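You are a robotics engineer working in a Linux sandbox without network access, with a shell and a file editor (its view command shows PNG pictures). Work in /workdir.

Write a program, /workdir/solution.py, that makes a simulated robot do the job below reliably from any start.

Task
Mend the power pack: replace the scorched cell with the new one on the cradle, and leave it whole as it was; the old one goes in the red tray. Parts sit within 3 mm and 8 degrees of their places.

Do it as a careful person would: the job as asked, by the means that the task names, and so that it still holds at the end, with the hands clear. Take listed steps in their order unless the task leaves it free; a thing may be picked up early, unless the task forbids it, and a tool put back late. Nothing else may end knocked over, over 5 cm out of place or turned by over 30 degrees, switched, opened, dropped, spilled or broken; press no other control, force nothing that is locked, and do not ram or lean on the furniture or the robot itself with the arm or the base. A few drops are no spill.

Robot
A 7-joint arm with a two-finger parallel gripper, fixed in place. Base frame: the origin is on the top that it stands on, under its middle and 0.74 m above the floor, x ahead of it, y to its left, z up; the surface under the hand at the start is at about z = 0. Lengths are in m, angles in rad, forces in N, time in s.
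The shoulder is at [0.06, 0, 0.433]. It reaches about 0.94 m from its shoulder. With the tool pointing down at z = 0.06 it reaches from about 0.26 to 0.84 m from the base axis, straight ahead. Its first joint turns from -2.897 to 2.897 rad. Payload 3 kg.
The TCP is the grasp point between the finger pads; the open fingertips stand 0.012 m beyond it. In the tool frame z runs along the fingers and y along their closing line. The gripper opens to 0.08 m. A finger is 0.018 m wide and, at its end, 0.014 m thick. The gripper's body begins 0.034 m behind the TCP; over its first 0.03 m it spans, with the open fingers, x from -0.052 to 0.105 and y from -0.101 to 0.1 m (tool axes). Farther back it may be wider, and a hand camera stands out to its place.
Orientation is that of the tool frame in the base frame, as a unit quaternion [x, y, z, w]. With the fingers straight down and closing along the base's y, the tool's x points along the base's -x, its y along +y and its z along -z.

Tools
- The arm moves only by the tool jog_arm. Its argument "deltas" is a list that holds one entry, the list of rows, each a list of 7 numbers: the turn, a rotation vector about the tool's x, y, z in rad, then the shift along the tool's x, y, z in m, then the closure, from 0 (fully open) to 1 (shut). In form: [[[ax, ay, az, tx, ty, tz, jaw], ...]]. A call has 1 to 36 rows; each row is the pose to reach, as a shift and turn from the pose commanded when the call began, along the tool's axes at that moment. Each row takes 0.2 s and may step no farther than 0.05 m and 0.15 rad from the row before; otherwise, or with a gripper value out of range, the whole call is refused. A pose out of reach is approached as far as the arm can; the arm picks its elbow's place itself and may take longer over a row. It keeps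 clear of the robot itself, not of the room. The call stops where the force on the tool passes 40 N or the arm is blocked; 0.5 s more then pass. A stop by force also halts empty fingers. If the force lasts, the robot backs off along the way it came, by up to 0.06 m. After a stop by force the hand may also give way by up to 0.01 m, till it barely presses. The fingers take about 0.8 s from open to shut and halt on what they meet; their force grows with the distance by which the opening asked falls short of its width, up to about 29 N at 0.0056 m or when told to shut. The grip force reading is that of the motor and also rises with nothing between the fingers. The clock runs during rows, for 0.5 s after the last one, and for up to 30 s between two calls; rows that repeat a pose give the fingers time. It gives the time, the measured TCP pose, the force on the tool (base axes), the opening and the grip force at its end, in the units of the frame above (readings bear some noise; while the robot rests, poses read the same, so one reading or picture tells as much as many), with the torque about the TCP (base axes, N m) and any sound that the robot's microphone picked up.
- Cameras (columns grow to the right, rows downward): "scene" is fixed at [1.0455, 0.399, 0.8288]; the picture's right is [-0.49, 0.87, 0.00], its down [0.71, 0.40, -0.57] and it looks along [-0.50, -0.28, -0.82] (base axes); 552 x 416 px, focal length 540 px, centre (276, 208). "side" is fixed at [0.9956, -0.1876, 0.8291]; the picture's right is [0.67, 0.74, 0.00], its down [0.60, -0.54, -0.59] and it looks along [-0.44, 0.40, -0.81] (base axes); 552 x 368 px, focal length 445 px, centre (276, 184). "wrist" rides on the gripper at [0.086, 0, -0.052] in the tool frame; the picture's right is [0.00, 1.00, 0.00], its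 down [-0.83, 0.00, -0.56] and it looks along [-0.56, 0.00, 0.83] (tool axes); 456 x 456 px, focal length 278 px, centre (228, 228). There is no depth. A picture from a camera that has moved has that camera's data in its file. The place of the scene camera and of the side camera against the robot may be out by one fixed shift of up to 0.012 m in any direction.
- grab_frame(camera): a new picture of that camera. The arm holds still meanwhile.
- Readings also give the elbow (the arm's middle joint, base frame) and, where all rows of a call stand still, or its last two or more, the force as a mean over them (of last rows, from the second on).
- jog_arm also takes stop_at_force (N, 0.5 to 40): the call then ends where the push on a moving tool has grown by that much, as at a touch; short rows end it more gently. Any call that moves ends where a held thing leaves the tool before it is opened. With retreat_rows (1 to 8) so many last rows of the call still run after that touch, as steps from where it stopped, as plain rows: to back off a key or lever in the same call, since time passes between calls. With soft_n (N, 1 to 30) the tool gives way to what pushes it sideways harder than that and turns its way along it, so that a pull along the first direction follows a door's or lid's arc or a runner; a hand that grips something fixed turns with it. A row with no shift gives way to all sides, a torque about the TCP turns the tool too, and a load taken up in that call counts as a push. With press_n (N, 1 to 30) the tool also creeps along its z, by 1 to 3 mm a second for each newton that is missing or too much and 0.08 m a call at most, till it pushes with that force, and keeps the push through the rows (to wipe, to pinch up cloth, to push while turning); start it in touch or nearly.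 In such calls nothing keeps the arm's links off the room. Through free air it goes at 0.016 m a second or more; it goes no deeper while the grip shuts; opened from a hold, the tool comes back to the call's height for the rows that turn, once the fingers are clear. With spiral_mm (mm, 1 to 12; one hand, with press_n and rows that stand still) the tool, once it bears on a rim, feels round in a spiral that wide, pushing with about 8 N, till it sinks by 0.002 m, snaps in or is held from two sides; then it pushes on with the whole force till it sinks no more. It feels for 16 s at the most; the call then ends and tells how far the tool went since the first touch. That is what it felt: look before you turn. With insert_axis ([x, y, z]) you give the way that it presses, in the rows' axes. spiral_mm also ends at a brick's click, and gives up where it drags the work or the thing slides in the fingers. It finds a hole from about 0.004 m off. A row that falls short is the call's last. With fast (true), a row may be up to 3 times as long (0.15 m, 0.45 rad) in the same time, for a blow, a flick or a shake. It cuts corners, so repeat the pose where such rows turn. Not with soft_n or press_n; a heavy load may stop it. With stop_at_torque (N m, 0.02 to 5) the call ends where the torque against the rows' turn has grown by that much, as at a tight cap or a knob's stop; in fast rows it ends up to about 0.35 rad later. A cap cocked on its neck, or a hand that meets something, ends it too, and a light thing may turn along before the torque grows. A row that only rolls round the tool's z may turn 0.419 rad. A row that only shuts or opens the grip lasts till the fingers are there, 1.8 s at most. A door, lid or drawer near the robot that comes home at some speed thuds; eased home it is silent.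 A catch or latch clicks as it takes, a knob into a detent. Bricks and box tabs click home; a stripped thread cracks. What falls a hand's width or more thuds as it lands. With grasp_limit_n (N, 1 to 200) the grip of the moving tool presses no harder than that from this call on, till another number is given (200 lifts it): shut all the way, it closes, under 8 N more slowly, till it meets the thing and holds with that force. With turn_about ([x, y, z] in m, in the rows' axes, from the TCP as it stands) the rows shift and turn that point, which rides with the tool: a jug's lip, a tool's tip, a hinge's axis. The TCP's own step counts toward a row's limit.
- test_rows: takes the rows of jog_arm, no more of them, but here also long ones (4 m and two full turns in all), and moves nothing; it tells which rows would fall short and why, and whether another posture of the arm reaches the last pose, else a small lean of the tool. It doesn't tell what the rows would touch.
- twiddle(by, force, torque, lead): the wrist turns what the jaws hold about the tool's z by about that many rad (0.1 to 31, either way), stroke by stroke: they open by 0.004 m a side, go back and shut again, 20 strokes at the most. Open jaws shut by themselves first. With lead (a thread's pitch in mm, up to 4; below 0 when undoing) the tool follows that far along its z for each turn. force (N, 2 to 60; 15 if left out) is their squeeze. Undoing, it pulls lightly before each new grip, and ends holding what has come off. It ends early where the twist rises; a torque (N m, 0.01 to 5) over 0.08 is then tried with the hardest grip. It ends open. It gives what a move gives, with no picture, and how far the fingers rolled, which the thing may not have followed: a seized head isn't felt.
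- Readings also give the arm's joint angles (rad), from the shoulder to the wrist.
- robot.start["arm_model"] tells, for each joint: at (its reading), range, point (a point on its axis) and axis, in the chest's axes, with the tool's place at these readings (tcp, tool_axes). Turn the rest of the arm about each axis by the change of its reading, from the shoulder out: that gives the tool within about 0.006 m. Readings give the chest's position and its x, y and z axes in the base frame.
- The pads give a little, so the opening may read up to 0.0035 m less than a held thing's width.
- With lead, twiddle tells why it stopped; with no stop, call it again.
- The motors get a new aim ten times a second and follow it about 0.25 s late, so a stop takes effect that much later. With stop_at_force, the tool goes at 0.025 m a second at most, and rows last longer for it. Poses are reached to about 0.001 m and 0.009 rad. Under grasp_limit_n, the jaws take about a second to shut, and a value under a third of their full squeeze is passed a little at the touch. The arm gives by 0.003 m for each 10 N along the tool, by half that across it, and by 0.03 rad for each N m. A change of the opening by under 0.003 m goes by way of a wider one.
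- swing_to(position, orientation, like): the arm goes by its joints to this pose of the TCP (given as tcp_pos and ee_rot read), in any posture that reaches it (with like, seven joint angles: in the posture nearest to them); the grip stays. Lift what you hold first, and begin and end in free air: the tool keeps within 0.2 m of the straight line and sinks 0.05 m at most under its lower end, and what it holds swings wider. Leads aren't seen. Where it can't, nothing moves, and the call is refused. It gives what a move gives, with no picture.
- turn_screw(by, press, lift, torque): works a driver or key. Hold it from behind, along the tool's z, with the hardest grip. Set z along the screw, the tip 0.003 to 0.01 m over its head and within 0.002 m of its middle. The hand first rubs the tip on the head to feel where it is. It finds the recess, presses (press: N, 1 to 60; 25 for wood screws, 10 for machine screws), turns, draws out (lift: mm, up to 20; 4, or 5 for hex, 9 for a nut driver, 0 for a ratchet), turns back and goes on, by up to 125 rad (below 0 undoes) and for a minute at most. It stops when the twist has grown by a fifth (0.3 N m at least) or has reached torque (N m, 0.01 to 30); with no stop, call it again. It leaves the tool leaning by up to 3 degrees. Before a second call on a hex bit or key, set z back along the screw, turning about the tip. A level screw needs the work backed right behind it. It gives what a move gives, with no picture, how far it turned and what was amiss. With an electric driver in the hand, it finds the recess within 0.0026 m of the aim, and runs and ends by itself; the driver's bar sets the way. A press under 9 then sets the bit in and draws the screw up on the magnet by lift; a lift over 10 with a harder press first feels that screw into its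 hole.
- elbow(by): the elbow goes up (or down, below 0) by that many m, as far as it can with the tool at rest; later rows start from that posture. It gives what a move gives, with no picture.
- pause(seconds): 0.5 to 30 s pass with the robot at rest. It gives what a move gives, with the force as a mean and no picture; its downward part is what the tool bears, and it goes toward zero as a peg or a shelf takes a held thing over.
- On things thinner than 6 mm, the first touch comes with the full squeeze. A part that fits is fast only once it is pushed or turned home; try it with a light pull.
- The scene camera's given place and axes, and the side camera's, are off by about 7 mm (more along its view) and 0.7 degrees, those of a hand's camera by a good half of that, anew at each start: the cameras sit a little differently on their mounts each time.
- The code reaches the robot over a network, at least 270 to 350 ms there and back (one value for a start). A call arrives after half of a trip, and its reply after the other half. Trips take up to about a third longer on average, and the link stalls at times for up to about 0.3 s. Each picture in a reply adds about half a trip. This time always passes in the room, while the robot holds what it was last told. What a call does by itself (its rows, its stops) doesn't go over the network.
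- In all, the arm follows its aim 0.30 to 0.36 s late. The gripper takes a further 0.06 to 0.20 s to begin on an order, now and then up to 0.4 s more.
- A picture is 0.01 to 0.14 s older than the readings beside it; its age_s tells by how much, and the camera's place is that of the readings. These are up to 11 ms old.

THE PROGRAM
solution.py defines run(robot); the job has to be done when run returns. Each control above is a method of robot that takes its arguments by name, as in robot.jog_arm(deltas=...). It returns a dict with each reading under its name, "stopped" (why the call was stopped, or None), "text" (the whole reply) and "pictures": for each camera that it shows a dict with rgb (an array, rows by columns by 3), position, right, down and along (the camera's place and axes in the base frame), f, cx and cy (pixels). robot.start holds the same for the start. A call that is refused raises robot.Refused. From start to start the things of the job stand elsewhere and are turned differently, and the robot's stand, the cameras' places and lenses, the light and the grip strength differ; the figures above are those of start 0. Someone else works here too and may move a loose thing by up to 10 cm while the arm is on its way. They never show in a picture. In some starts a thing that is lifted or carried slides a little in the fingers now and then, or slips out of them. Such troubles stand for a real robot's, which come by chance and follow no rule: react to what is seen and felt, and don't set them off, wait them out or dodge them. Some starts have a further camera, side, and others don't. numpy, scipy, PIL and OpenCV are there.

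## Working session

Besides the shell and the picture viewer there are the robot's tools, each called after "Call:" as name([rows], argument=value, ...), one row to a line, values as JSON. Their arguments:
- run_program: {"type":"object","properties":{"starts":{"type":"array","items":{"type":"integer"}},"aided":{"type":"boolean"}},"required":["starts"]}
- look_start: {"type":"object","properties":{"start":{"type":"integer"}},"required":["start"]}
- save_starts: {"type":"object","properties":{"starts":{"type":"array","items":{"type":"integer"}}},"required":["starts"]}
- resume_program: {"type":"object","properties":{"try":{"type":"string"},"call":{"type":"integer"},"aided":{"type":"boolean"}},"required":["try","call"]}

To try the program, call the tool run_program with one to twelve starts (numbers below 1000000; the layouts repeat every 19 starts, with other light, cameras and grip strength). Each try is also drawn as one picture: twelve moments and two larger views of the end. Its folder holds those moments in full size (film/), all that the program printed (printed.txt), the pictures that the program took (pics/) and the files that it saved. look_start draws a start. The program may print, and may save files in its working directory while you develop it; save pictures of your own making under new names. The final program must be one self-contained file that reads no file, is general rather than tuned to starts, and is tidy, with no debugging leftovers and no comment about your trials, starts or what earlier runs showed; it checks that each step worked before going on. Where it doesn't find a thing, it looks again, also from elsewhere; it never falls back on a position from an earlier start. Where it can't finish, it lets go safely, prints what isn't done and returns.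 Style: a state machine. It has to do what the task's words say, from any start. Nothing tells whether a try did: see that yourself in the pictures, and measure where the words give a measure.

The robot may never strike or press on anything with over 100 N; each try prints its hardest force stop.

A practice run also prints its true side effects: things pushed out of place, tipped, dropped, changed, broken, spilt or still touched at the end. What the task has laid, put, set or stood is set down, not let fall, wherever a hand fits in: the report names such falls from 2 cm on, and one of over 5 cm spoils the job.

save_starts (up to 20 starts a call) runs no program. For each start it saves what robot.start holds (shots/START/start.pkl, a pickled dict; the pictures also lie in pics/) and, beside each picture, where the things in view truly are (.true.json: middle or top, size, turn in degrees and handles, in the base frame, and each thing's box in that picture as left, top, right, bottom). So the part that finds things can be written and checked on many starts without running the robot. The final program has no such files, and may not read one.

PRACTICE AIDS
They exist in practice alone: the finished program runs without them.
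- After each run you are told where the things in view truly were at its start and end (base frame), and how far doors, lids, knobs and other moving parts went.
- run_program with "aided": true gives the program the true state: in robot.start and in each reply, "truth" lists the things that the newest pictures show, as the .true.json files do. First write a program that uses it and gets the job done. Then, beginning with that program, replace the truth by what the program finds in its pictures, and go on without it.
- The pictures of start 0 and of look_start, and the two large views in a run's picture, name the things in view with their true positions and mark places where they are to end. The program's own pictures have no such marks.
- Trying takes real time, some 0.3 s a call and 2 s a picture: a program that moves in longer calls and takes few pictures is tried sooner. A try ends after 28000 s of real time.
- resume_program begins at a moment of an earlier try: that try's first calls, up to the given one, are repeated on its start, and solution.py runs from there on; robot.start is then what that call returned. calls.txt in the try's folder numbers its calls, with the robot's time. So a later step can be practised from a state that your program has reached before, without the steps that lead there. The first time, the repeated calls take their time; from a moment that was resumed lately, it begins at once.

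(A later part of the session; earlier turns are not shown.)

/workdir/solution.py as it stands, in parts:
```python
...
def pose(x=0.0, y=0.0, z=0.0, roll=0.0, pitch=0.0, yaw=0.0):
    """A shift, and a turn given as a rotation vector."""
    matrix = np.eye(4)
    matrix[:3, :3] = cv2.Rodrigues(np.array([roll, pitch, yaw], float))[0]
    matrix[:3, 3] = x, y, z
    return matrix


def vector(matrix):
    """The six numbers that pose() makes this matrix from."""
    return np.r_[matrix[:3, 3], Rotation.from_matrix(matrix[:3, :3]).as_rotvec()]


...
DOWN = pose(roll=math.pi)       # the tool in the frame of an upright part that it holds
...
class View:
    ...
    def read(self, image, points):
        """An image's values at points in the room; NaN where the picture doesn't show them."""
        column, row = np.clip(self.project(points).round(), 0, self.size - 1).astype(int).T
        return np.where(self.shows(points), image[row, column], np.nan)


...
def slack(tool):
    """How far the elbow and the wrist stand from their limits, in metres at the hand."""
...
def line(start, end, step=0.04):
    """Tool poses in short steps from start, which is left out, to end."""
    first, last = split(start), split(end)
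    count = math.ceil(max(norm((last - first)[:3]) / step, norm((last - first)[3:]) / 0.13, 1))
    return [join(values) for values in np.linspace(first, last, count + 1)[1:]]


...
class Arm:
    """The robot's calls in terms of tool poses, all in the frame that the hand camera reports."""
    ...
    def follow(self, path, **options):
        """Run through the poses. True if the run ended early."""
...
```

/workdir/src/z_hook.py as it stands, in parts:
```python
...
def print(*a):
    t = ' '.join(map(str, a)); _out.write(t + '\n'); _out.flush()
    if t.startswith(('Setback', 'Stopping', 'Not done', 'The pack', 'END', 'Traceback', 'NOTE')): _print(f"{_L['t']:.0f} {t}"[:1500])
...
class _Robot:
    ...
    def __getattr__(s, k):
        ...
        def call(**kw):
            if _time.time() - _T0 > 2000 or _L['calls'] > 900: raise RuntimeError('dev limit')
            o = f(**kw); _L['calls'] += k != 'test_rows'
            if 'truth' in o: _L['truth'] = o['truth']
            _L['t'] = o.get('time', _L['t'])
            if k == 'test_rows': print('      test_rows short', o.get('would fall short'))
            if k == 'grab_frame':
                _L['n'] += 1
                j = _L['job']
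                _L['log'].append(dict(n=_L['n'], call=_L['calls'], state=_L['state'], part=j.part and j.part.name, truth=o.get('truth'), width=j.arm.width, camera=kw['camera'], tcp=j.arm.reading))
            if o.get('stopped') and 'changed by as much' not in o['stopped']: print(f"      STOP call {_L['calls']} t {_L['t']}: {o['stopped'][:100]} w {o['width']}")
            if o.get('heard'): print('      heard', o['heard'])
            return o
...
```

Call:
run_program(starts=[2,5,15,0,3,11,12,16,17,18], aided=true)

```text
start 2: the program ran to its end; ended at 426 s after 247 calls; force stops 0; side effects: none; picture: runs/019_start2/film.png
truly, at the start (base frame, m): cell middle [0.235, 0.039, 0.009], turned 73.0 degrees; battery cover middle [0.435, 0.131, 0.032], turned -135.0 degrees; scrap top [0.644, 0.339, 0.004], turned -135.0 degrees; leaflet middle [0.686, -0.019, 0.133], turned -125.0 degrees; cradle middle [0.226, -0.057, 0.008], turned -135.0 degrees; red tray middle [0.644, 0.339, 0.011], turned -135.0 degrees
truly, at the end (base frame, m): cell middle [0.461, 0.156, 0.024], turned -135.0 degrees; battery cover middle [0.435, 0.131, 0.032], turned -135.0 degrees; scorched cell middle [0.652, 0.345, 0.013], turned -150.0 degrees; scrap top [0.644, 0.339, 0.004], turned -135.0 degrees; cradle middle [0.226, -0.057, 0.008], turned -135.0 degrees; leaflet middle [0.686, -0.019, 0.133], turned -125.0 degrees; red tray middle [0.644, 0.339, 0.011], turned -135.0 degrees
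426 The pack is mended.
426 END t 426.1 calls 225 pics 59 setbacks 0

start 5: the program ran to its end; ended at 387 s after 231 calls; force stops 0; side effects: none; picture: runs/019_start5/film.png
truly, at the start (base frame, m): cell middle [0.273, -0.139, 0.013], turned 152.0 degrees; battery cover middle [0.435, 0.131, 0.032], turned -135.0 degrees; scrap top [0.644, 0.339, 0.004], turned -135.0 degrees; leaflet middle [0.678, -0.105, 0.133], turned -139.0 degrees; cradle middle [0.228, -0.096, 0.008], turned -96.0 degrees; red tray middle [0.644, 0.339, 0.011], turned -135.0 degrees
truly, at the end (base frame, m): cell middle [0.461, 0.156, 0.024], turned -135.0 degrees; cell retainer middle [0.436, 0.131, 0.033], turned -135.0 degrees; protection board middle [0.436, 0.13, 0.041], turned -135.0 degrees; steel clip middle [0.51, 0.206, 0.027], turned -135.0 degrees; battery cover middle [0.308, 0.285, 0.017], turned -135.0 degrees; scorched cell middle [0.654, 0.34, 0.013], turned -150.0 degrees; scrap top [0.644, 0.339, 0.004], turned -135.0 degrees; red tray middle [0.644, 0.339, 0.011], turned -135.0 degrees; leaflet middle [0.678, -0.105, 0.133], turned -139.0 degrees; cradle middle [0.228, -0.096, 0.008], turned -96.0 degrees
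311 Setback: the arm did not get through.
317 Setback: the arm did not get through.
322 Setback: the arm did not get through.
341 Setback: the clip did not go in.
364 Setback: the arm did not get through.
369 Setback: the arm did not get through.
373 Setback: the arm did not get through.
377 Setback: the arm did not get through.
382 Setback: the arm did not get through.
384 Stopping: the clip is nowhere to be seen.
387 Not done: the clip is not in its seat; the cover is not in its seat.
387 END t 387.1 calls 231 pics 53 setbacks 9

start 15: the program ran to its end; ended at 441 s after 203 calls; force stops 0; side effects: none; picture: runs/019_start15/film.png
truly, at the start (base frame, m): cell middle [0.233, 0.142, 0.009], turned -29.0 degrees; battery cover middle [0.47, 0.166, 0.032], turned -135.0 degrees; scrap top [0.679, 0.375, 0.004], turned -135.0 degrees; leaflet middle [0.587, -0.075, 0.133], turned -147.0 degrees; cradle middle [0.262, -0.021, 0.008], turned -135.0 degrees
truly, at the end (base frame, m): cell middle [0.546, 0.241, 0.024], turned -135.0 degrees; cell middle [0.496, 0.191, 0.024], turned -135.0 degrees; cell middle [0.445, 0.141, 0.024], turned -135.0 degrees; cell middle [0.395, 0.091, 0.024], turned -135.0 degrees; cell retainer middle [0.428, 0.224, 0.006], turned -135.0 degrees; protection board middle [0.428, 0.224, 0.014], turned -135.0 degrees; steel clip middle [0.414, 0.293, 0.011], turned -135.0 degrees; steel clip middle [0.35, 0.215, 0.011], turned -135.0 degrees; battery cover middle [0.343, 0.322, 0.017], turned -135.0 degrees; scorched cell middle [0.69, 0.382, 0.013], turned -149.0 degrees; scrap top [0.679, 0.375, 0.004], turned -135.0 degrees; red tray middle [0.679, 0.375, 0.011], turned -135.0 degrees; cradle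 middle [0.262, -0.021, 0.008], turned -135.0 degrees; leaflet middle [0.587, -0.075, 0.133], turned -147.0 degrees
233 Setback: the fingers met something over the retainer.
249 NOTE retainer lies (-12.6 -71.9 6.0 | 0 0 1) tilt 0 [0.0, 0.013] -> identify true-est[1.5 0.2 1.4 yaw 0.1 tilt 0]
266 NOTE retainer lies (-12.6 -71.9 6.0 | 0 0 1) tilt 0 [0.0, 0.013] -> locate true-est[-0.4 0.4 1.4 yaw 0.1 tilt 0]
279 Setback: the fingers met something over the retainer.
295 NOTE retainer lies (-12.6 -71.9 6.0 | 0 0 1) tilt 0 [0.0, 0.013] -> identify true-est[-0.3 0.4 1.4 yaw 0.1 tilt 0]
311 NOTE retainer lies (-12.6 -71.9 6.0 | 0 0 1) tilt 0 [0.0, 0.013] -> locate true-est[0.3 -0.3 1.4 yaw -179.9 tilt 0]
326 Setback: the fingers met something over the retainer.
348 NOTE retainer lies (-12.6 -71.9 6.0 | 0 0 1) tilt 0 [0.0, 0.013] -> identify true-est[1.8 -0.8 1.4 yaw -179.8 tilt 0]
366 NOTE retainer lies (-12.6 -71.9 6.0 | 0 0 1) tilt 0 [0.0, 0.013] -> locate true-est[0.3 -0.3 1.4 yaw -179.9 tilt 0]
381 Setback: the fingers met something over the retainer.
404 NOTE retainer lies (-12.6 -71.9 6.0 | 0 0 1) tilt 0 [0.0, 0.013] -> identify true-est[-0.2 -0.7 1.4 yaw -179.9 tilt 0]
421 NOTE retainer lies (-12.6 -71.9 6.0 | 0 0 1) tilt 0 [0.0, 0.013] -> locate true-est[-0.3 0.5 1.4 yaw 0.1 tilt 0]
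434 Setback: the fingers met something over the retainer.
438 Stopping: the retainer is nowhere to be seen.
441 Not done: the retainer is not in its seat; the clip is not in its seat; the clip is not in its seat; the cover is not in its seat.
441 END t 441.1 calls 203 pics 66 setbacks 5

start 0: the program ran to its end; ended at 561 s after 284 calls; force stops 0; side effects: pressed on wally- with the arm or base; picture: runs/019_start0/film.png
truly, at the start (base frame, m): cell middle [0.318, -0.06, 0.009], turned 108.0 degrees; battery cover middle [0.5, 0.135, 0.032], turned 180.0 degrees; scrap top [0.795, 0.135, 0.004], turned 180.0 degrees; cradle middle [0.22, 0.15, 0.008], turned 180.0 degrees
truly, at the end (base frame, m): cell middle [0.536, 0.134, 0.024], turned 180.0 degrees; battery cover middle [0.5, 0.135, 0.032], turned -180.0 degrees; scorched cell middle [0.804, 0.137, 0.013], turned -169.0 degrees; scrap top [0.795, 0.135, 0.004], turned -180.0 degrees; cradle middle [0.22, 0.15, 0.008], turned 180.0 degrees; leaflet middle [0.583, -0.181, 0.133], turned 174.0 degrees; red tray middle [0.795, 0.135, 0.011], turned -180.0 degrees
206 Setback: the arm did not get through.
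222 NOTE new cell lies (182.0 194.1 9.0 | 0 0 -1255) tilt 0 [0.0, 0.018] -> identify true-est[0.5 0.4 -0.5 yaw -0.2 tilt 0]
290 NOTE new cell lies (182.0 194.1 9.0 | 0 0 -1255) tilt 0 [0.0, 0.018] -> locate true-est[0.5 0.1 -0.5 yaw -0.1 tilt 0]
312 Setback: the part left the fingers.
325 NOTE new cell lies (111.1 134.9 9.0 | 0 0 -888) tilt 60 [-0.003, 0.022] -> identify true-est[23.4 75.3 -0.5 yaw -21.3 tilt 60]
341 NOTE new cell lies (-105.6 -1.5 24.0 | 0 0 2) tilt 0 [0.015, 0.033] -> locate true-est[-14.6 -0.1 -1.7 yaw -179.9 tilt 0]
356 Setback: the fingers did not close on the new cell.
377 NOTE new cell lies (-105.6 -1.5 24.0 | 0 0 2) tilt 0 [0.015, 0.033] -> identify true-est[-13.5 0.0 14.5 yaw -179.9 tilt 0]
397 NOTE new cell lies (111.1 134.9 9.0 | 0 0 -888) tilt 60 [-0.003, 0.022] -> locate true-est[-0.2 0.3 -0.5 yaw 0.2 tilt 60]
561 The pack is mended.
561 END t 561.1 calls 283 pics 83 setbacks 3

start 3: the program ran to its end; ended at 642 s after 295 calls; force stops 0; side effects: none; picture: runs/019_start3/film.png
truly, at the start (base frame, m): cell middle [0.251, 0.265, 0.009], turned 140.0 degrees; battery cover middle [0.506, 0.201, 0.032], turned -135.0 degrees; scrap top [0.714, 0.41, 0.004], turned -135.0 degrees; leaflet middle [0.688, 0.018, 0.133], turned -134.0 degrees; cradle middle [0.297, 0.014, 0.008], turned -135.0 degrees; tape measure middle [0.502, -0.332, 0.033], turned -160.0 degrees
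truly, at the end (base frame, m): cell middle [0.581, 0.277, 0.024], turned -135.0 degrees; cell middle [0.166, 0.255, 0.009], turned 20.0 degrees; cell middle [0.481, 0.176, 0.024], turned -135.0 degrees; cell middle [0.43, 0.126, 0.024], turned -135.0 degrees; cell retainer middle [0.455, 0.265, 0.006], turned -135.0 degrees; protection board middle [0.455, 0.265, 0.014], turned -135.0 degrees; steel clip middle [0.451, 0.328, 0.011], turned -135.0 degrees; steel clip middle [0.378, 0.258, 0.011], turned -135.0 degrees; battery cover middle [0.393, 0.372, 0.017], turned -135.0 degrees; scorched cell middle [0.709, 0.406, 0.013], turned -148.0 degrees; scrap top [0.714, 0.41, 0.004], turned -135.0 degrees; cradle middle [0.297, 0.014, 0.008], turned -135.0 degrees
240 NOTE new cell lies (201.7 -278.4 9.0 | 0 0 2706) tilt 120 [-0.003, 0.022] -> identify true-est[-56.4 -67.9 -0.3 yaw 66.2 tilt 120]
255 Setback: the arm did not get through.
271 Setback: the arm did not get through.
287 Setback: the arm did not get through.
302 Setback: the arm did not get through.
318 Setback: the arm did not get through.
334 Setback: the arm did not get through.
350 Setback: the arm did not get through.
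366 Setback: the arm did not get through.
382 Setback: the arm did not get through.
399 Setback: the arm did not get through.
414 Setback: the arm did not get through.
431 Setback: the arm did not get through.
447 Setback: the arm did not get through.
462 Setback: the arm did not get through.
478 Setback: the arm did not get through.
494 Setback: the arm did not get through.
510 Setback: the arm did not get through.
526 Setback: the arm did not get through.
542 Setback: the arm did not get through.
558 Setback: the arm did not get through.
573 Setback: the arm did not get through.
590 Setback: the arm did not get through.
606 Setback: the arm did not get through.
622 Setback: the arm did not get through.
637 Setback: the arm did not get through.
642 Not done: the new cell is not in its seat; the retainer is not in its seat; the clip is not in its seat; the clip is not in its seat; the cover is not in its seat.
642 END t 641.8 calls 294 pics 89 setbacks 25

start 11: the program ran to its end; ended at 401 s after 206 calls; force stops 0; side effects: none; picture: runs/019_start11/film.png
truly, at the start (base frame, m): cell middle [0.43, 0.086, 0.009], turned -68.0 degrees; battery cover middle [0.435, 0.202, 0.032], turned -135.0 degrees; scrap top [0.643, 0.41, 0.004], turned -135.0 degrees
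truly, at the end (base frame, m): cell middle [0.459, 0.227, 0.024], turned -135.0 degrees; battery cover middle [0.435, 0.202, 0.032], turned -135.0 degrees; scorched cell middle [0.651, 0.415, 0.013], turned -145.0 degrees; scrap top [0.643, 0.41, 0.004], turned -135.0 degrees; cradle middle [0.226, 0.014, 0.008], turned -135.0 degrees; leaflet middle [0.613, -0.029, 0.133], turned -148.0 degrees; red tray middle [0.643, 0.41, 0.011], turned -135.0 degrees
400 The pack is mended.
400 END t 400.3 calls 206 pics 53 setbacks 0

start 12: the program ran to its end; ended at 360 s after 200 calls; force stops 0; side effects: none; picture: runs/019_start12/film.png
truly, at the start (base frame, m): cell middle [0.461, 0.341, 0.009], turned -66.0 degrees; battery cover middle [0.47, 0.166, 0.032], turned -135.0 degrees; scrap top [0.679, 0.375, 0.004], turned -135.0 degrees; leaflet middle [0.628, -0.046, 0.133], turned -136.0 degrees; tape measure middle [0.467, -0.368, 0.033], turned -160.0 degrees; cradle middle [0.262, -0.021, 0.008], turned -135.0 degrees
truly, at the end (base frame, m): cell middle [0.496, 0.191, 0.024], turned -135.0 degrees; battery cover middle [0.47, 0.166, 0.032], turned -135.0 degrees; scorched cell middle [0.686, 0.374, 0.013], turned -149.0 degrees; scrap top [0.679, 0.375, 0.004], turned -135.0 degrees; cradle middle [0.262, -0.021, 0.008], turned -135.0 degrees; leaflet middle [0.628, -0.046, 0.133], turned -136.0 degrees; red tray middle [0.679, 0.375, 0.011], turned -135.0 degrees
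360 The pack is mended.
360 END t 360.2 calls 200 pics 53 setbacks 0

start 16: the program ran to its end; ended at 356 s after 198 calls; force stops 0; side effects: none; picture: runs/019_start16/film.png
truly, at the start (base frame, m): cell middle [0.149, 0.494, 0.009], turned -71.0 degrees; battery cover middle [0.258, 0.378, 0.032], turned -135.0 degrees; scrap top [0.467, 0.587, 0.004], turned -135.0 degrees; cradle middle [0.05, 0.191, 0.008], turned -135.0 degrees; leaflet middle [0.351, 0.16, 0.133], turned -122.0 degrees
truly, at the end (base frame, m): cell middle [0.284, 0.403, 0.024], turned -135.0 degrees; battery cover middle [0.258, 0.378, 0.032], turned -135.0 degrees; scorched cell middle [0.473, 0.589, 0.013], turned -125.0 degrees; scrap top [0.467, 0.587, 0.004], turned -135.0 degrees; leaflet middle [0.351, 0.16, 0.133], turned -122.0 degrees; cradle middle [0.05, 0.191, 0.008], turned -135.0 degrees; red tray middle [0.467, 0.587, 0.011], turned -135.0 degrees
356 The pack is mended.
356 END t 356.3 calls 198 pics 53 setbacks 0

start 17: the program ran to its end; ended at 455 s after 244 calls; force stops 0; side effects: none; picture: runs/019_start17/film.png
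truly, at the start (base frame, m): cell middle [0.402, -0.011, 0.009], turned 39.0 degrees; battery cover middle [0.47, 0.166, 0.032], turned -135.0 degrees; scrap top [0.679, 0.375, 0.004], turned -135.0 degrees; cradle middle [0.262, -0.021, 0.008], turned -135.0 degrees
truly, at the end (base frame, m): cell middle [0.495, 0.191, 0.024], turned -135.0 degrees; battery cover middle [0.47, 0.166, 0.032], turned -135.0 degrees; scorched cell middle [0.689, 0.383, 0.013], turned -149.0 degrees; scrap top [0.679, 0.375, 0.004], turned -135.0 degrees; cradle middle [0.262, -0.021, 0.008], turned -135.0 degrees; leaflet middle [0.613, -0.108, 0.133], turned -119.0 degrees; red tray middle [0.679, 0.375, 0.011], turned -135.0 degrees
229 Setback: the new cell did not go in.
240 Setback: the new cell did not go in.
251 Setback: the new cell did not go in.
455 The pack is mended.
455 END t 455.1 calls 244 pics 65 setbacks 3

start 18: the program ran to its end; ended at 592 s after 288 calls; force stops 0; side effects: none; picture: runs/019_start18/film.png
truly, at the start (base frame, m): cell middle [0.331, 0.295, 0.009], turned 42.0 degrees; battery cover middle [0.435, 0.272, 0.032], turned -135.0 degrees; scrap top [0.644, 0.481, 0.004], turned -135.0 degrees; leaflet middle [0.709, 0.143, 0.133], turned -140.0 degrees; red tray middle [0.644, 0.481, 0.011], turned -135.0 degrees; cradle middle [0.226, 0.085, 0.008], turned -135.0 degrees
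truly, at the end (base frame, m): cell middle [0.46, 0.298, 0.024], turned -135.0 degrees; battery cover middle [0.435, 0.272, 0.032], turned -135.0 degrees; scorched cell middle [0.651, 0.48, 0.013], turned -141.0 degrees; scrap top [0.644, 0.481, 0.004], turned -135.0 degrees; cradle middle [0.226, 0.085, 0.008], turned -135.0 degrees; leaflet middle [0.709, 0.143, 0.133], turned -140.0 degrees; red tray middle [0.644, 0.481, 0.011], turned -135.0 degrees
308 Setback: the fingers did not close on the clip.
322 NOTE clip lies (30.7 -144.5 11.0 | 0 0 -0) tilt 0 [0.0, 0.023] -> identify true-est[81.0 -14.5 -0.7 yaw 0.3 tilt 0]
337 NOTE clip lies (30.7 -144.5 11.0 | 0 0 -0) tilt 0 [0.0, 0.023] -> locate true-est[-0.1 0.1 -0.7 yaw 0.3 tilt 0]
356 Setback: the fingers met something over the clip.
372 NOTE clip lies (30.7 -144.5 11.0 | 0 0 -0) tilt 0 [0.0, 0.023] -> identify true-est[-0.4 0.3 -0.6 yaw 0.4 tilt 0]
388 NOTE clip lies (30.7 -144.5 11.0 | 0 0 -0) tilt 0 [0.0, 0.023] -> locate true-est[0.2 0.2 -0.7 yaw 0.3 tilt 0]
408 Setback: the fingers met something over the clip.
423 NOTE clip lies (30.7 -144.5 11.0 | 0 0 -0) tilt 0 [0.0, 0.023] -> identify true-est[-0.2 0.3 -0.6 yaw 0.5 tilt 0]
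440 NOTE clip lies (30.7 -144.5 11.0 | 0 0 -0) tilt 0 [0.0, 0.023] -> locate true-est[0.1 -0.2 -0.6 yaw -179.8 tilt 0]
460 Setback: the fingers met something over the clip.
481 NOTE clip lies (30.7 -144.5 11.0 | 0 0 -0) tilt 0 [0.0, 0.023] -> identify true-est[0.8 -0.4 -0.6 yaw -179.8 tilt 0]
498 NOTE clip lies (30.7 -144.5 11.0 | 0 0 -0) tilt 0 [0.0, 0.023] -> locate true-est[0.3 -0.3 -0.6 yaw -180.0 tilt 0]
591 The pack is mended.
591 END t 591.4 calls 287 pics 81 setbacks 4
```

```bash
cd /workdir; cat > lg.sh <<'E'
#!/bin/sh
# lg.sh run t0 t1
awk -v a=$2 -v b=$3 '/^ *[0-9]+\.[0-9] c[0-9]+/{t=$1} t>=a&&t<=b' /workdir/runs/$1/log.txt | grep -v "^ *heard" | cut -c1-200
E
chmod +x lg.sh; ./lg.sh 019_start5 295 366; echo; ./lg.sh 019_start15 218 234; echo; ./lg.sh 019_start0 185 210; echo;  ./lg.sh 019_start3 180 256
```

```text
 298.4 c166 grasp clip seat
      held -0.6 -0.0 -8.1 0.0 0.3 0.0 w 0.0284
 305.6 c169 lift clip seat
      fit#47 0.46 moved[-0.9 0.5 0.8 -0.3 -4.3 -0.2] (-50.0 -129.3 32.5 | -1 -5 -9) true-est[-0.2 -0.1 -0.5 yaw -0.4 tilt 0]
 308.2 c172 carry clip seat
Setback: the arm did not get through.
 311.4 c173 recover clip seat
 311.4 c173 lift clip seat
      fit#48 0.69 moved[-0.7 0.5 1.0 0.4 -23.1 0.3] (-83.2 -47.6 54.9 | 11 -14 -0) true-est[-0.3 -0.4 -0.9 yaw 0.1 tilt 1]
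 314.6 c176 carry clip seat
Setback: the arm did not get through.
 316.9 c177 recover clip seat
 316.9 c177 lift clip seat
      fit#49 0.84 moved[-0.5 -0.1 -0.4 0.3 54.3 0.2] (-93.5 -25.1 53.1 | 10 62 2) true-est[0.1 -0.3 -0.1 yaw -0.1 tilt 2]
 319.8 c180 carry clip seat
Setback: the arm did not get through.
 321.9 c181 recover clip seat
 321.9 c181 lift clip seat
      fit#50 0.80 moved[0.2 0.0 0.1 0.6 0.5 0.2] (-93.9 -22.9 54.0 | 11 63 2) true-est[-0.2 -0.4 -1.0 yaw -0.1 tilt 2]
 324.5 c184 carry clip seat
 326.7 c185 insert clip seat
      fit#51 0.79 moved[0.1 0.0 0.1 0.4 -0.6 0.2] (-94.2 -19.7 53.9 | 11 62 2) true-est[0.1 -0.8 -1.0 yaw -0.1 tilt 2]
      fit#51 0.86 moved[-0.1 -0.3 1.4 -52.3 -0.0 0.6] (0.6 0.3 32.9 | -52 0 -0) true-est[-1.4 -0.9 0.1 yaw 0.1 tilt 0]
      touch 4 at 10.0 -7.3 14.6 from goal
Setback: the clip did not go in.
 340.9 c198 recover clip seat
 340.9 c198 lift clip seat
      fit#52 0.86 moved[0.2 0.1 0.6 0.9 -76.1 0.2] (-95.6 -7.1 53.5 | 12 -14 10) true-est[-0.0 -0.6 -0.5 yaw -0.5 tilt 1]
 343.6 c201 carry clip seat
 346.4 c202 insert clip seat
      fit#53 0.87 moved[0.2 -0.0 0.1 1.1 -0.1 -0.4] (-104.2 -0.2 53.2 | 12 9 -1) true-est[0.1 -0.4 -1.2 yaw 0.1 tilt 2]
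      fit#53 0.80 moved[-0.2 -0.3 2.3 -143.5 -0.0 -0.1] (0.4 0.3 33.8 | -143 0 -1) true-est[-1.9 -0.2 -0.8 yaw 0.1 tilt 0]
      touch 8 at -0.2 -0.2 4.8 from goal
 362.8 c214 verify clip seat
Setback: the arm did not get through.
 364.3 c215 recover clip seat

 221.5 c113 verify new cell seat
      fit#37 0.87 moved[1.0 0.5 1.7 0.0 -5.4 -0.6] (-34.5 0.5 25.7 | 0 -5 -1) true-est[-1.8 -0.2 -1.8 yaw 0.1 tilt 12]
 223.7 c115 locate retainer seat
      fit#38 0.81 moved[-2.3 8.6 0.0 0.0 0.0 -0.8] (-13.0 -71.2 4.5 | 0 0 -0) true-est[1.5 0.2 1.4 yaw 0.1 tilt 0]
 227.3 c117 grasp retainer seat
      touch 6 at 0.1 -0.5 11.4 from goal
Setback: the fingers met something over the retainer.
 232.7 c119 recover retainer seat

 193.7 c100 locate new cell seat
      STOP call 101 t 206.3: stopped in row 20: the arm was blocked (forearm on something outside); the commanded pose is now the w 0.0799
Setback: the arm did not get through.
 206.3 c101 recover new cell seat
 209.4 c103 search new cell seat
      last (180.8 195.7 9.4 | 0 0 -1251)
      leads (4.8 -17.4 0.0 | 0 0 723) (98.8 -5.3 0.0 | 0 0 116) (22.9 -5.1 0.0 | 0 0 116) (168.5 194.7 0.0 | 0 0 -1251) (180.8 195.7 9.4 | 0 0 -1251)
NOTE new cell lies (182.0 194.1 9.0 | 0 0 -1255) tilt 0 [0.0, 0.018] -> identify true-est[0.5 0.4 -0.5 yaw -0.2 tilt 0]

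 187.7 c96 read_polarity new cell seat
 192.7 c98 identify new cell seat
      fit#33 0.60 moved[5.2 -0.7 0.2 -0.0 -11.6 105.6] (135.2 -225.2 9.6 | -9 -9 -1485) true-est[58.1 62.8 -0.6 yaw -119.8 tilt 120]
 206.1 c104 identify new cell seat
 223.2 c111 search new cell seat
      last (136.0 -220.0 9.0 | 0 0 1551)
      leads (203.8 -278.4 0.0 | 0 0 2766) (89.5 3.0 0.0 | 0 0 3070) (224.7 -287.8 0.0 | 0 0 2766) (183.0 -272.0 0.0 | 0 0 2766) (110.4 -0.4 0.0 | 0 0 2766) (136.0 -220.0 9.4 | 0 0 1551)
NOTE new cell lies (201.7 -278.4 9.0 | 0 0 2706) tilt 120 [-0.003, 0.022] -> identify true-est[-56.4 -67.9 -0.3 yaw 66.2 tilt 120]
 239.9 c118 identify new cell seat
Setback: the arm did not get through.
 254.7 c124 recover new cell seat
```

```bash
cd /workdir && ./lg.sh 019_start17 205 300; echo; ./lg.sh 019_start18 295 357; ./lg.sh 019_start18 490 520
```

```text
 205.7 c102 grasp new cell seat
      held -0.5 -0.0 -6.5 -1.0 -0.0 3141.6 w 0.0172
 213.5 c105 lift new cell seat
      fit#35 0.93 moved[0.5 -0.3 0.5 0.0 2.0 -2.4] (172.4 78.5 29.8 | -4 4 3031) true-est[-1.0 0.7 -1.5 yaw 0.4 tilt 0]
 214.9 c107 carry new cell seat
 224.1 c109 insert new cell seat
      fit#36 0.95 moved[-0.4 -0.0 0.3 0.0 2.5 -0.1] (-37.3 -0.6 47.8 | -0 0 -1) true-est[-0.1 0.2 -1.5 yaw 0.1 tilt 1]
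      touch 8 at -1.0 0.4 20.6 from goal
Setback: the new cell did not go in.
 228.8 c113 recover new cell seat
 228.8 c113 lift new cell seat
      fit#37 0.94 moved[-0.1 -0.0 0.1 0.0 3.6 0.3] (-38.4 -0.2 53.7 | -0 4 -1) true-est[0.2 0.6 -2.4 yaw 0.1 tilt 1]
 230.3 c115 carry new cell seat
 233.2 c116 insert new cell seat
      fit#38 0.95 moved[0.1 -0.0 -0.1 0.0 -3.2 0.4] (-37.8 0.6 49.5 | -0 1 -0) true-est[0.3 0.4 -2.2 yaw 0.1 tilt 1]
      touch 8 at -1.2 0.2 21.2 from goal
Setback: the new cell did not go in.
 240.3 c122 recover new cell seat
 240.3 c122 lift new cell seat
      fit#39 0.95 moved[-0.0 -0.0 0.0 0.0 1.4 0.2] (-38.7 0.1 52.8 | 6 5 -0) true-est[0.4 0.3 -1.5 yaw 0.1 tilt 0]
 241.8 c124 carry new cell seat
 244.7 c125 insert new cell seat
      fit#40 0.94 moved[0.1 0.0 -0.0 0.0 -2.7 0.6] (-37.6 0.9 48.5 | -0 -3 0) true-est[0.1 0.1 -2.2 yaw 0.0 tilt 1]
      touch 8 at -0.9 -0.3 22.1 from goal
Setback: the new cell did not go in.
 250.8 c130 recover new cell aside
 250.8 c130 lift new cell aside
      fit#41 0.94 moved[-0.1 -0.0 0.0 0.0 2.6 0.0] (-37.6 -0.1 53.0 | 0 2 -0) true-est[0.7 0.5 -1.7 yaw 0.1 tilt 1]
 252.3 c132 carry new cell aside
 261.2 c134 set_down new cell aside
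      fit#42 0.92 moved[0.5 0.0 -0.4 -0.0 -4.5 -0.6] (-211.0 -100.4 29.4 | 15 -3 3137) true-est[-1.0 0.5 -1.1 yaw 0.4 tilt 1]
      touch 3 at -1.5 -0.3 12.8 from goal
 267.4 c138 identify new cell seat
      fit#45 0.98 moved[-1.2 2.1 0.9 0.0 24.0 0.1] (-210.3 -102.4 10.3 | -38 0 3137) true-est[-0.3 0.0 -2.0 yaw 0.3 tilt 13]
      fit#45 0.80 moved[3.4 -2.1 0.9 0.0 11.5 1.1] (-208.1 -102.4 10.3 | 0 12 -3) true-est[-1.9 -0.0 -2.0 yaw -179.7 tilt 13]
 280.3 c144 locate new cell seat
      fit#46 0.95 moved[0.2 0.5 0.0 0.0 0.0 -0.3] (-210.5 -102.9 9.4 | 0 0 3137) true-est[-0.5 -0.5 -1.1 yaw 0.3 tilt 13]
 287.9 c147 grasp new cell seat
      held 0.2 -0.0 -7.6 0.0 -6.0 0.0 w 0.0172
 295.8 c150 lift new cell seat
      fit#47 0.86 moved[-2.2 0.2 0.3 -0.0 0.1 -3.0] (-210.2 -102.8 29.8 | 0 -7 3132) true-est[-0.1 -0.4 -1.5 yaw -0.4 tilt 12]
 297.5 c152 carry new cell seat

 296.6 c160 locate clip seat
      fit#46 0.75 moved[1.1 0.3 0.0 0.0 0.0 -5.9] (-48.7 -129.3 11.5 | 0 0 -6) true-est[-0.4 -0.1 -0.7 yaw 0.3 tilt 0]
 300.6 c162 grasp clip seat
Setback: the fingers did not close on the clip.
 307.8 c165 recover clip seat
 309.3 c166 search clip seat
      last (-48.7 -129.3 11.5 | 0 0 -6)
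      leads (32.2 -144.8 0.0 | 0 0 -6) (-199.9 -335.5 0.0 | 0 0 1565) (120.1 10.7 0.0 | 0 0 -6) (130.8 -205.3 0.0 | 0 0 -6) (-189.1 -14.5 0.0 | 0 0 518) (-48.7 -129.3 11.5 | 0 0 -6)
NOTE clip lies (30.7 -144.5 11.0 | 0 0 -0) tilt 0 [0.0, 0.023] -> identify true-est[81.0 -14.5 -0.7 yaw 0.3 tilt 0]
 321.5 c172 identify clip seat
      fit#52 0.78 moved[0.1 0.3 0.7 9.1 16.4 2.1] (32.3 -144.4 12.2 | 9 16 -4) true-est[-0.1 0.2 -1.3 yaw 0.2 tilt 0]
      fit#52 0.78 moved[0.3 0.2 0.6 9.7 12.1 -519.7] (32.3 -144.5 12.1 | 6 14 -2) true-est[-0.1 0.2 -1.3 yaw 0.1 tilt 0]
      fit#52 0.78 moved[0.1 -0.4 0.6 -6.2 -21.8 522.5] (32.3 -144.4 12.1 | 30 -18 3135) true-est[0.0 -0.1 -1.3 yaw -179.6 tilt 0]
      fit#52 0.78 moved[-0.1 -0.3 0.7 -9.1 -16.4 2.0] (32.3 -144.4 12.2 | 26 -14 3138) true-est[0.1 -0.2 -1.3 yaw -179.8 tilt 0]
      fit#52 0.78 moved[-0.3 -0.2 0.6 -7.2 -11.2 -519.4] (32.3 -144.5 12.1 | 20 -6 3140) true-est[0.1 -0.2 -1.3 yaw -179.9 tilt 0]
      fit#52 0.79 moved[-0.1 0.4 0.6 6.7 20.8 523.5] (32.3 -144.4 12.1 | 12 18 -6) true-est[-0.1 0.1 -1.3 yaw 0.3 tilt 0]
NOTE clip lies (30.7 -144.5 11.0 | 0 0 -0) tilt 0 [0.0, 0.023] -> locate true-est[-0.1 0.1 -0.7 yaw 0.3 tilt 0]
 337.4 c179 locate clip seat
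      fit#53 0.76 moved[0.3 -0.1 0.0 0.0 0.0 -0.7] (32.6 -144.5 11.5 | 0 0 -6) true-est[-0.4 0.3 -0.7 yaw 0.4 tilt 0]
 350.5 c181 grasp clip seat
      touch 6 at 0.1 0.1 26.4 from goal
Setback: the fingers met something over the clip.
 356.4 c184 recover clip seat
 498.2 c239 locate clip seat
      fit#74 0.68 moved[-0.4 -0.1 0.0 0.0 0.0 6.9] (32.9 -144.4 11.5 | -0 -0 -3135) true-est[0.6 -0.2 -0.6 yaw 179.6 tilt 0]
 514.2 c241 grasp clip seat
      held 0.4 -0.0 -7.2 -0.0 0.8 -0.0 w 0.0284
```

```bash
cd /workdir && ls runs/019_start5 | head; sed -n '100,102p' runs/019_start0/calls.txt | cut -c1-400; grep -c test_rows runs/019_start*/log.txt; cat runs/019_start0/pics/035_wrist.json
```

```text
calls.txt
film
film.png
log.pkl
log.txt
pics
printed.txt
solution.py
100 193.7 s jog_arm
101 194.0 s grab_frame
102 206.3 s jog_arm
runs/019_start0/log.txt:1
runs/019_start11/log.txt:0
runs/019_start12/log.txt:0
runs/019_start15/log.txt:0
runs/019_start16/log.txt:0
runs/019_start17/log.txt:0
runs/019_start18/log.txt:1
runs/019_start2/log.txt:22
runs/019_start3/log.txt:1
runs/019_start5/log.txt:0cat: runs/019_start0/pics/035_wrist.json: No such file or directory
```

View /workdir/runs/019_start5/film.png

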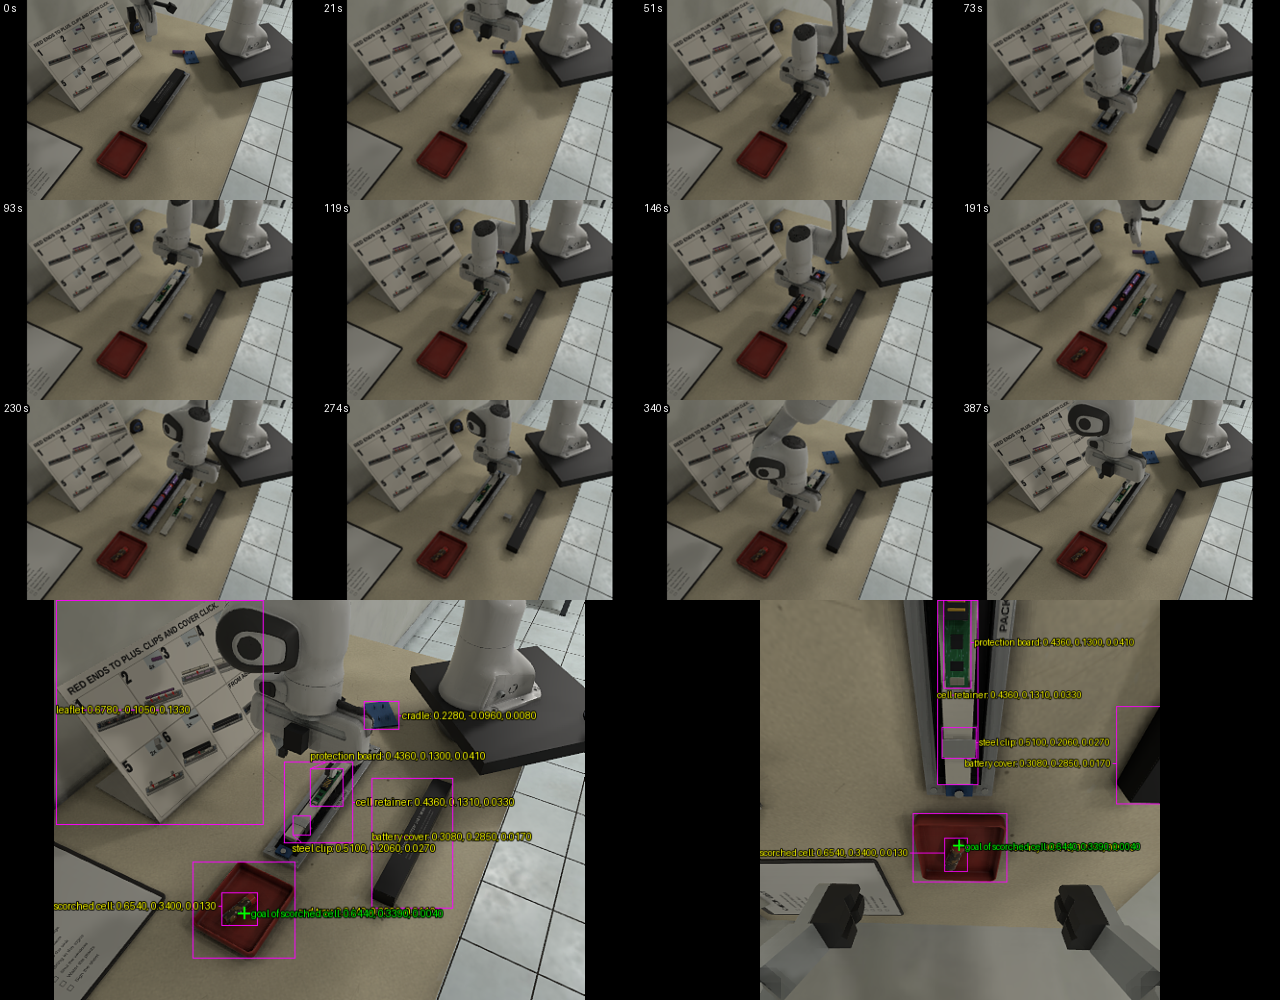

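```bash
cd /workdir && python3 - <<'E'
f='/workdir/src/z_hook.py'; s=open(f).read()
s=s.replace("            if k == 'test_rows':","""            if k in ('jog_arm', 'swing_to') and (max(abs(o['joint angles'][2]), abs(o['joint angles'][4])) > 0.5 or k == 'swing_to'): print('      q', k, np.round(o['joint angles'], 2).tolist(), 'elbow', np.round(o['elbow'], 2).tolist())
            if k == 'test_rows':""")
open(f,'w').write(s)
E
cat > dev/x2.py <<'E'


def run(robot):
    arm = Arm(robot); last = {}
    note = arm.note
    def n(r): note(r); last.update(r)
    arm.note = n
    def at(r, az, z, turn=0, out=0, side=0):
        base = pose(0.06, 0, yaw=az)
        return base @ pose(r, 0, z, roll=side, pitch=-out) @ pose(yaw=1.25 * math.pi + turn) @ DOWN
    def go(tag, goal):
        short = arm.follow(line(arm.aim, goal) + [goal])
        m = vector(inv(goal) @ arm.tool)
        print(tag, 't', round(last['time']), np.round(last['joint angles'], 2).tolist(), np.round(last['elbow'], 2).tolist(), 'miss', round(norm(m[:3]) * 1000), round(norm(m[3:]), 2), 'slack', round(slack(goal), 3), last['stopped'] or '')
    az = 0.8
    go('home', at(0.45, az, 0.25, -0.785))
    for r in (0.3, 0.45, 0.6):
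        for turn in (-0.785, 1.2, 2.0, 2.7, 0, -2.0, -2.7, -0.785):
            go(f'r{r} turn{turn}', at(r, az, 0.12, turn))
    for r in (0.35, 0.5):
        for out, side in ((0, 0.4), (0, 0.85), (0, 0), (0, -0.85), (0, 0), (-0.6, 0.6), (0, 0), (0.3, 0.6), (0, 0)):
            go(f'r{r} out{out} side{side}', at(r, az, 0.12, -0.785, out, side))
    go('home', at(0.45, az, 0.25, -0.785))
E
cat src/[a-d]_*.py dev/x2.py > solution.py
```

```text
(no output)
```

Call:
run_program(starts=[5], aided=true)

```text
start 5: the program ran to its end; ended at 132 s after 47 calls; force stops 0; side effects: none; picture: runs/020_start5/film.png
truly, at the start (base frame, m): cell middle [0.273, -0.139, 0.013], turned 152.0 degrees; battery cover middle [0.435, 0.131, 0.032], turned -135.0 degrees; scrap top [0.644, 0.339, 0.004], turned -135.0 degrees; leaflet middle [0.678, -0.105, 0.133], turned -139.0 degrees; cradle middle [0.228, -0.096, 0.008], turned -96.0 degrees; red tray middle [0.644, 0.339, 0.011], turned -135.0 degrees
truly, at the end (base frame, m): cell middle [0.273, -0.139, 0.013], turned 152.0 degrees; battery cover middle [0.435, 0.131, 0.032], turned -135.0 degrees; scrap top [0.644, 0.339, 0.004], turned -135.0 degrees; red tray middle [0.644, 0.339, 0.011], turned -135.0 degrees
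0.39, 1.96, -0.51, 0.54, -0.45] [0.3, 0.13, 0.61] miss 1 0.01 slack 0.191 
r0.6 turn-2.0 t 81 [0.79, 0.67, 0.01, 1.99, -0.01, 0.49, 1.23] [0.24, 0.19, 0.63] miss 1 0.0 slack 0.191 
r0.6 turn-2.7 t 83 [0.93, 0.68, -0.12, 1.99, 0.17, 0.48, 1.81] [0.22, 0.21, 0.63] miss 0 0.0 slack 0.191 
r0.6 turn-0.785 t 88 [0.54, 0.7, 0.25, 1.98, -0.34, 0.51, 0.23] [0.28, 0.15, 0.62] miss 1 0.0 slack 0.191 
r0.35 out0 side0.4 t 90 [-0.34, 0.53, 0.84, 2.78, -0.08, 0.13, -0.27] [0.27, -0.01, 0.68] miss 2 0.0 slack 0.077 
r0.35 out0 side0.85 t 92 [-0.75, 0.9, 0.95, 2.66, -0.08, 0.44, -0.54] [0.31, -0.14, 0.59] miss 1 0.0 slack 0.081 
r0.35 out0 side0 t 94 [0.7, 0.3, 0.03, 2.82, -0.26, 0.02, 0.19] [0.19, 0.11, 0.71] miss 1 0.0 slack 0.071 
r0.35 out0 side-0.85 t 97 [2.04, 0.64, -0.83, 2.62, -0.62, 0.54, 1.03] [0.01, 0.23, 0.65] miss 1 0.0 slack 0.081 
r0.35 out0 side0 t 100 [0.7, 0.31, 0.02, 2.81, -0.34, 0.02, 0.26] [0.19, 0.11, 0.71] miss 1 0.01 slack 0.071 
r0.35 out-0.6 side0.6 t 102 [0.01, 0.6, 0.55, 2.36, 0.15, 1.0, -0.34] [0.3, 0.04, 0.65] miss 0 0.0 slack 0.194 
r0.35 out0 side0 t 105 [0.71, 0.31, 0.02, 2.81, -0.28, 0.02, 0.21] [0.19, 0.12, 0.71] miss 1 0.0 slack 0.071 
r0.35 out0.3 side0.6 t 107 [-0.65, 0.84, 0.76, 2.82, -0.67, -0.13, -0.15] [0.32, -0.12, 0.6] miss 1 0.01 slack -0.003 
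r0.35 out0 side0 t 109 [0.74, 0.31, 0.01, 2.82, -0.22, 0.02, 0.17] [0.19, 0.12, 0.71] miss 1 0.01 slack 0.071 
r0.5 out0 side0.4 t 111 [0.01, 0.65, 0.65, 2.33, 0.04, 0.36, -0.26] [0.3, 0.05, 0.64] miss 2 0.0 slack 0.167 
r0.5 out0 side0.85 t 113 [-0.34, 0.95, 0.87, 2.21, 0.17, 0.6, -0.56] [0.35, -0.04, 0.57] miss 0 0.0 slack 0.148 
r0.5 out0 side0 t 116 [0.6, 0.51, 0.16, 2.35, -0.26, 0.3, 0.19] [0.23, 0.14, 0.67] miss 0 0.01 slack 0.173 
r0.5 out0 side-0.85 t 118 [1.4, 0.66, -0.38, 2.15, -0.85, 0.82, 1.0] [0.13, 0.25, 0.64] miss 0 0.0 slack 0.148 
r0.5 out0 side0 t 121 [0.61, 0.51, 0.16, 2.35, -0.26, 0.31, 0.19] [0.23, 0.14, 0.67] miss 0 0.0 slack 0.173 
r0.5 out-0.6 side0.6 t 123 [0.22, 0.85, 0.46, 1.81, 0.14, 1.26, -0.23] [0.33, 0.09, 0.58] miss 1 0.0 slack 0.163 
r0.5 out0 side0 t 126 [0.6, 0.51, 0.16, 2.35, -0.27, 0.3, 0.19] [0.24, 0.14, 0.67] miss 1 0.01 slack 0.173 
r0.5 out0.3 side0.6 t 128 [-0.38, 0.93, 0.89, 2.44, -0.11, 0.05, -0.41] [0.35, -0.05, 0.58] miss 1 0.0 slack 0.069 
r0.5 out0 side0 t 130 [0.63, 0.5, 0.14, 2.35, -0.22, 0.3, 0.16] [0.23, 0.14, 0.67] miss 0 0.0 slack 0.173 
home t 132 [0.53, 0.05, 0.27, 2.56, -0.02, 0.53, 0.02] [0.13, 0.07, 0.74] miss 3 0.0 slack 0.151
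```

```bash
cd /workdir && head -24 runs/020_start5/printed.txt
```

```text
home t 3 [0.43, 0.04, 0.37, 2.57, -0.03, 0.52, 0.02] [0.13, 0.06, 0.75] miss 2 0.0 slack 0.151 
r0.3 turn-0.785 t 5 [0.82, 0.27, -0.16, 2.94, -0.54, -0.08, 0.41] [0.18, 0.11, 0.71] miss 1 0.0 slack 0.025 
r0.3 turn1.2 t 9 [0.43, 0.3, 0.09, 2.84, -1.2, 0.03, -1.08] [0.21, 0.08, 0.71] miss 1 0.01 slack 0.025 
r0.3 turn2.0 t 12 [0.3, 0.31, 0.2, 2.82, -1.31, 0.06, -1.78] [0.22, 0.07, 0.71] miss 1 0.0 slack 0.025 
r0.3 turn2.7 t 14 [0.2, 0.32, 0.29, 2.81, -1.35, 0.09, -2.45] [0.23, 0.06, 0.71] miss 1 0.0 slack 0.025 
r0.3 turn0 t 20 [0.73, 0.28, -0.15, 2.89, -0.92, -0.04, -0.08] [0.19, 0.1, 0.71] miss 1 0.01 slack 0.025 
r0.3 turn-2.0 t 25 [0.78, 0.26, 0.02, 2.96, 0.02, -0.09, 1.2] [0.17, 0.11, 0.72] miss 0 0.0 slack 0.025 
r0.3 turn-2.7 t 27 [0.78, 0.27, 0.12, 2.95, 0.36, -0.08, 1.65] [0.17, 0.12, 0.72] miss 0 0.0 slack 0.025 
r0.3 turn-0.785 t 31 [0.82, 0.27, -0.14, 2.94, -0.46, -0.07, 0.35] [0.18, 0.11, 0.71] miss 1 0.0 slack 0.025 
r0.45 turn-0.785 t 33 [0.52, 0.44, 0.2, 2.5, -0.4, 0.23, 0.3] [0.23, 0.12, 0.68] miss 3 0.0 slack 0.155 
r0.45 turn1.2 t 37 [0.11, 0.53, 0.55, 2.45, -0.88, 0.35, -1.34] [0.27, 0.07, 0.67] miss 1 0.0 slack 0.155 
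r0.45 turn2.0 t 40 [-0.02, 0.58, 0.67, 2.44, -1.02, 0.41, -2.05] [0.29, 0.04, 0.66] miss 1 0.0 slack 0.155 
r0.45 turn2.7 t 42 [-0.13, 0.64, 0.76, 2.42, -1.11, 0.48, -2.7] [0.3, 0.03, 0.65] miss 0 0.0 slack 0.155 
r0.45 turn0 t 48 [0.36, 0.46, 0.34, 2.48, -0.6, 0.26, -0.34] [0.25, 0.1, 0.68] miss 1 0.0 slack 0.155 
r0.45 turn-2.0 t 53 [0.81, 0.43, -0.0, 2.52, 0.02, 0.2, 1.2] [0.2, 0.15, 0.69] miss 1 0.0 slack 0.155 
r0.45 turn-2.7 t 55 [0.98, 0.43, -0.13, 2.51, 0.25, 0.21, 1.74] [0.18, 0.17, 0.68] miss 1 0.0 slack 0.155 
r0.45 turn-0.785 t 59 [0.52, 0.44, 0.2, 2.5, -0.4, 0.22, 0.3] [0.23, 0.12, 0.69] miss 1 0.0 slack 0.155 
r0.6 turn-0.785 t 61 [0.54, 0.7, 0.25, 1.97, -0.33, 0.51, 0.22] [0.28, 0.16, 0.62] miss 1 0.0 slack 0.191 
r0.6 turn1.2 t 66 [0.2, 0.8, 0.59, 1.95, -0.76, 0.62, -1.5] [0.32, 0.1, 0.6] miss 1 0.0 slack 0.191 
r0.6 turn2.0 t 68 [0.09, 0.87, 0.71, 1.93, -0.89, 0.69, -2.23] [0.33, 0.08, 0.59] miss 1 0.0 slack 0.191 
r0.6 turn2.7 t 70 [0.02, 0.92, 0.79, 1.92, -0.99, 0.75, -2.88] [0.35, 0.07, 0.58] miss 1 0.0 slack 0.191 
r0.6 turn0 t 77 [0.39, 0.73, 0.39, 1.96, -0.51, 0.54, -0.45] [0.3, 0.13, 0.61] miss 1 0.01 slack 0.191 
r0.6 turn-2.0 t 81 [0.79, 0.67, 0.01, 1.99, -0.01, 0.49, 1.23] [0.24, 0.19, 0.63] miss 1 0.0 slack 0.191 
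r0.6 turn-2.7 t 83 [0.93, 0.68, -0.12, 1.99, 0.17, 0.48, 1.81] [0.22, 0.21, 0.63] miss 0 0.0 slack 0.191 
```

```bash
cd /workdir && python3 - <<'E'
s=open('dev/x2.py').read()
i=s.index("    az = 0.8")
s=s[:i]+'''    for az in (0.9, -0.2):
        for r, z, out in ((0.26, 0.08, 0), (0.24, 0.08, 0), (0.22, 0.1, -0.3), (0.19, 0.06, -0.3), (0.17, 0.06, -0.5)):
            go('home', at(0.4, az, 0.3 if az < 0 else 0.2, -0.785)) if r == 0.26 else 0
            for turn in (-0.785, -2.7, -0.785, 0.45):
                go(f'az{az} r{r} out{out} turn{turn}', at(r, az, z, turn, out))
            go('   back', at(0.33, az, 0.12, -0.785))
            if abs(last['joint angles'][4]) > 1.5:
                g = at(0.4, 0.7, 0.35, -0.785); go('up', g)
                arm.note(robot.swing_to(position=g[:3, 3].tolist(), orientation=Rotation.from_matrix(g[:3, :3]).as_quat().tolist(), like=robot.start['joint angles'])); arm.aim = arm.tool
                print('swung', last['time'], last['joint angles'], last['text'][:150])
'''
open('dev/x2.py','w').write(s)
E
cat src/[a-d]_*.py dev/x2.py > solution.py
```

```text
(no output)
```

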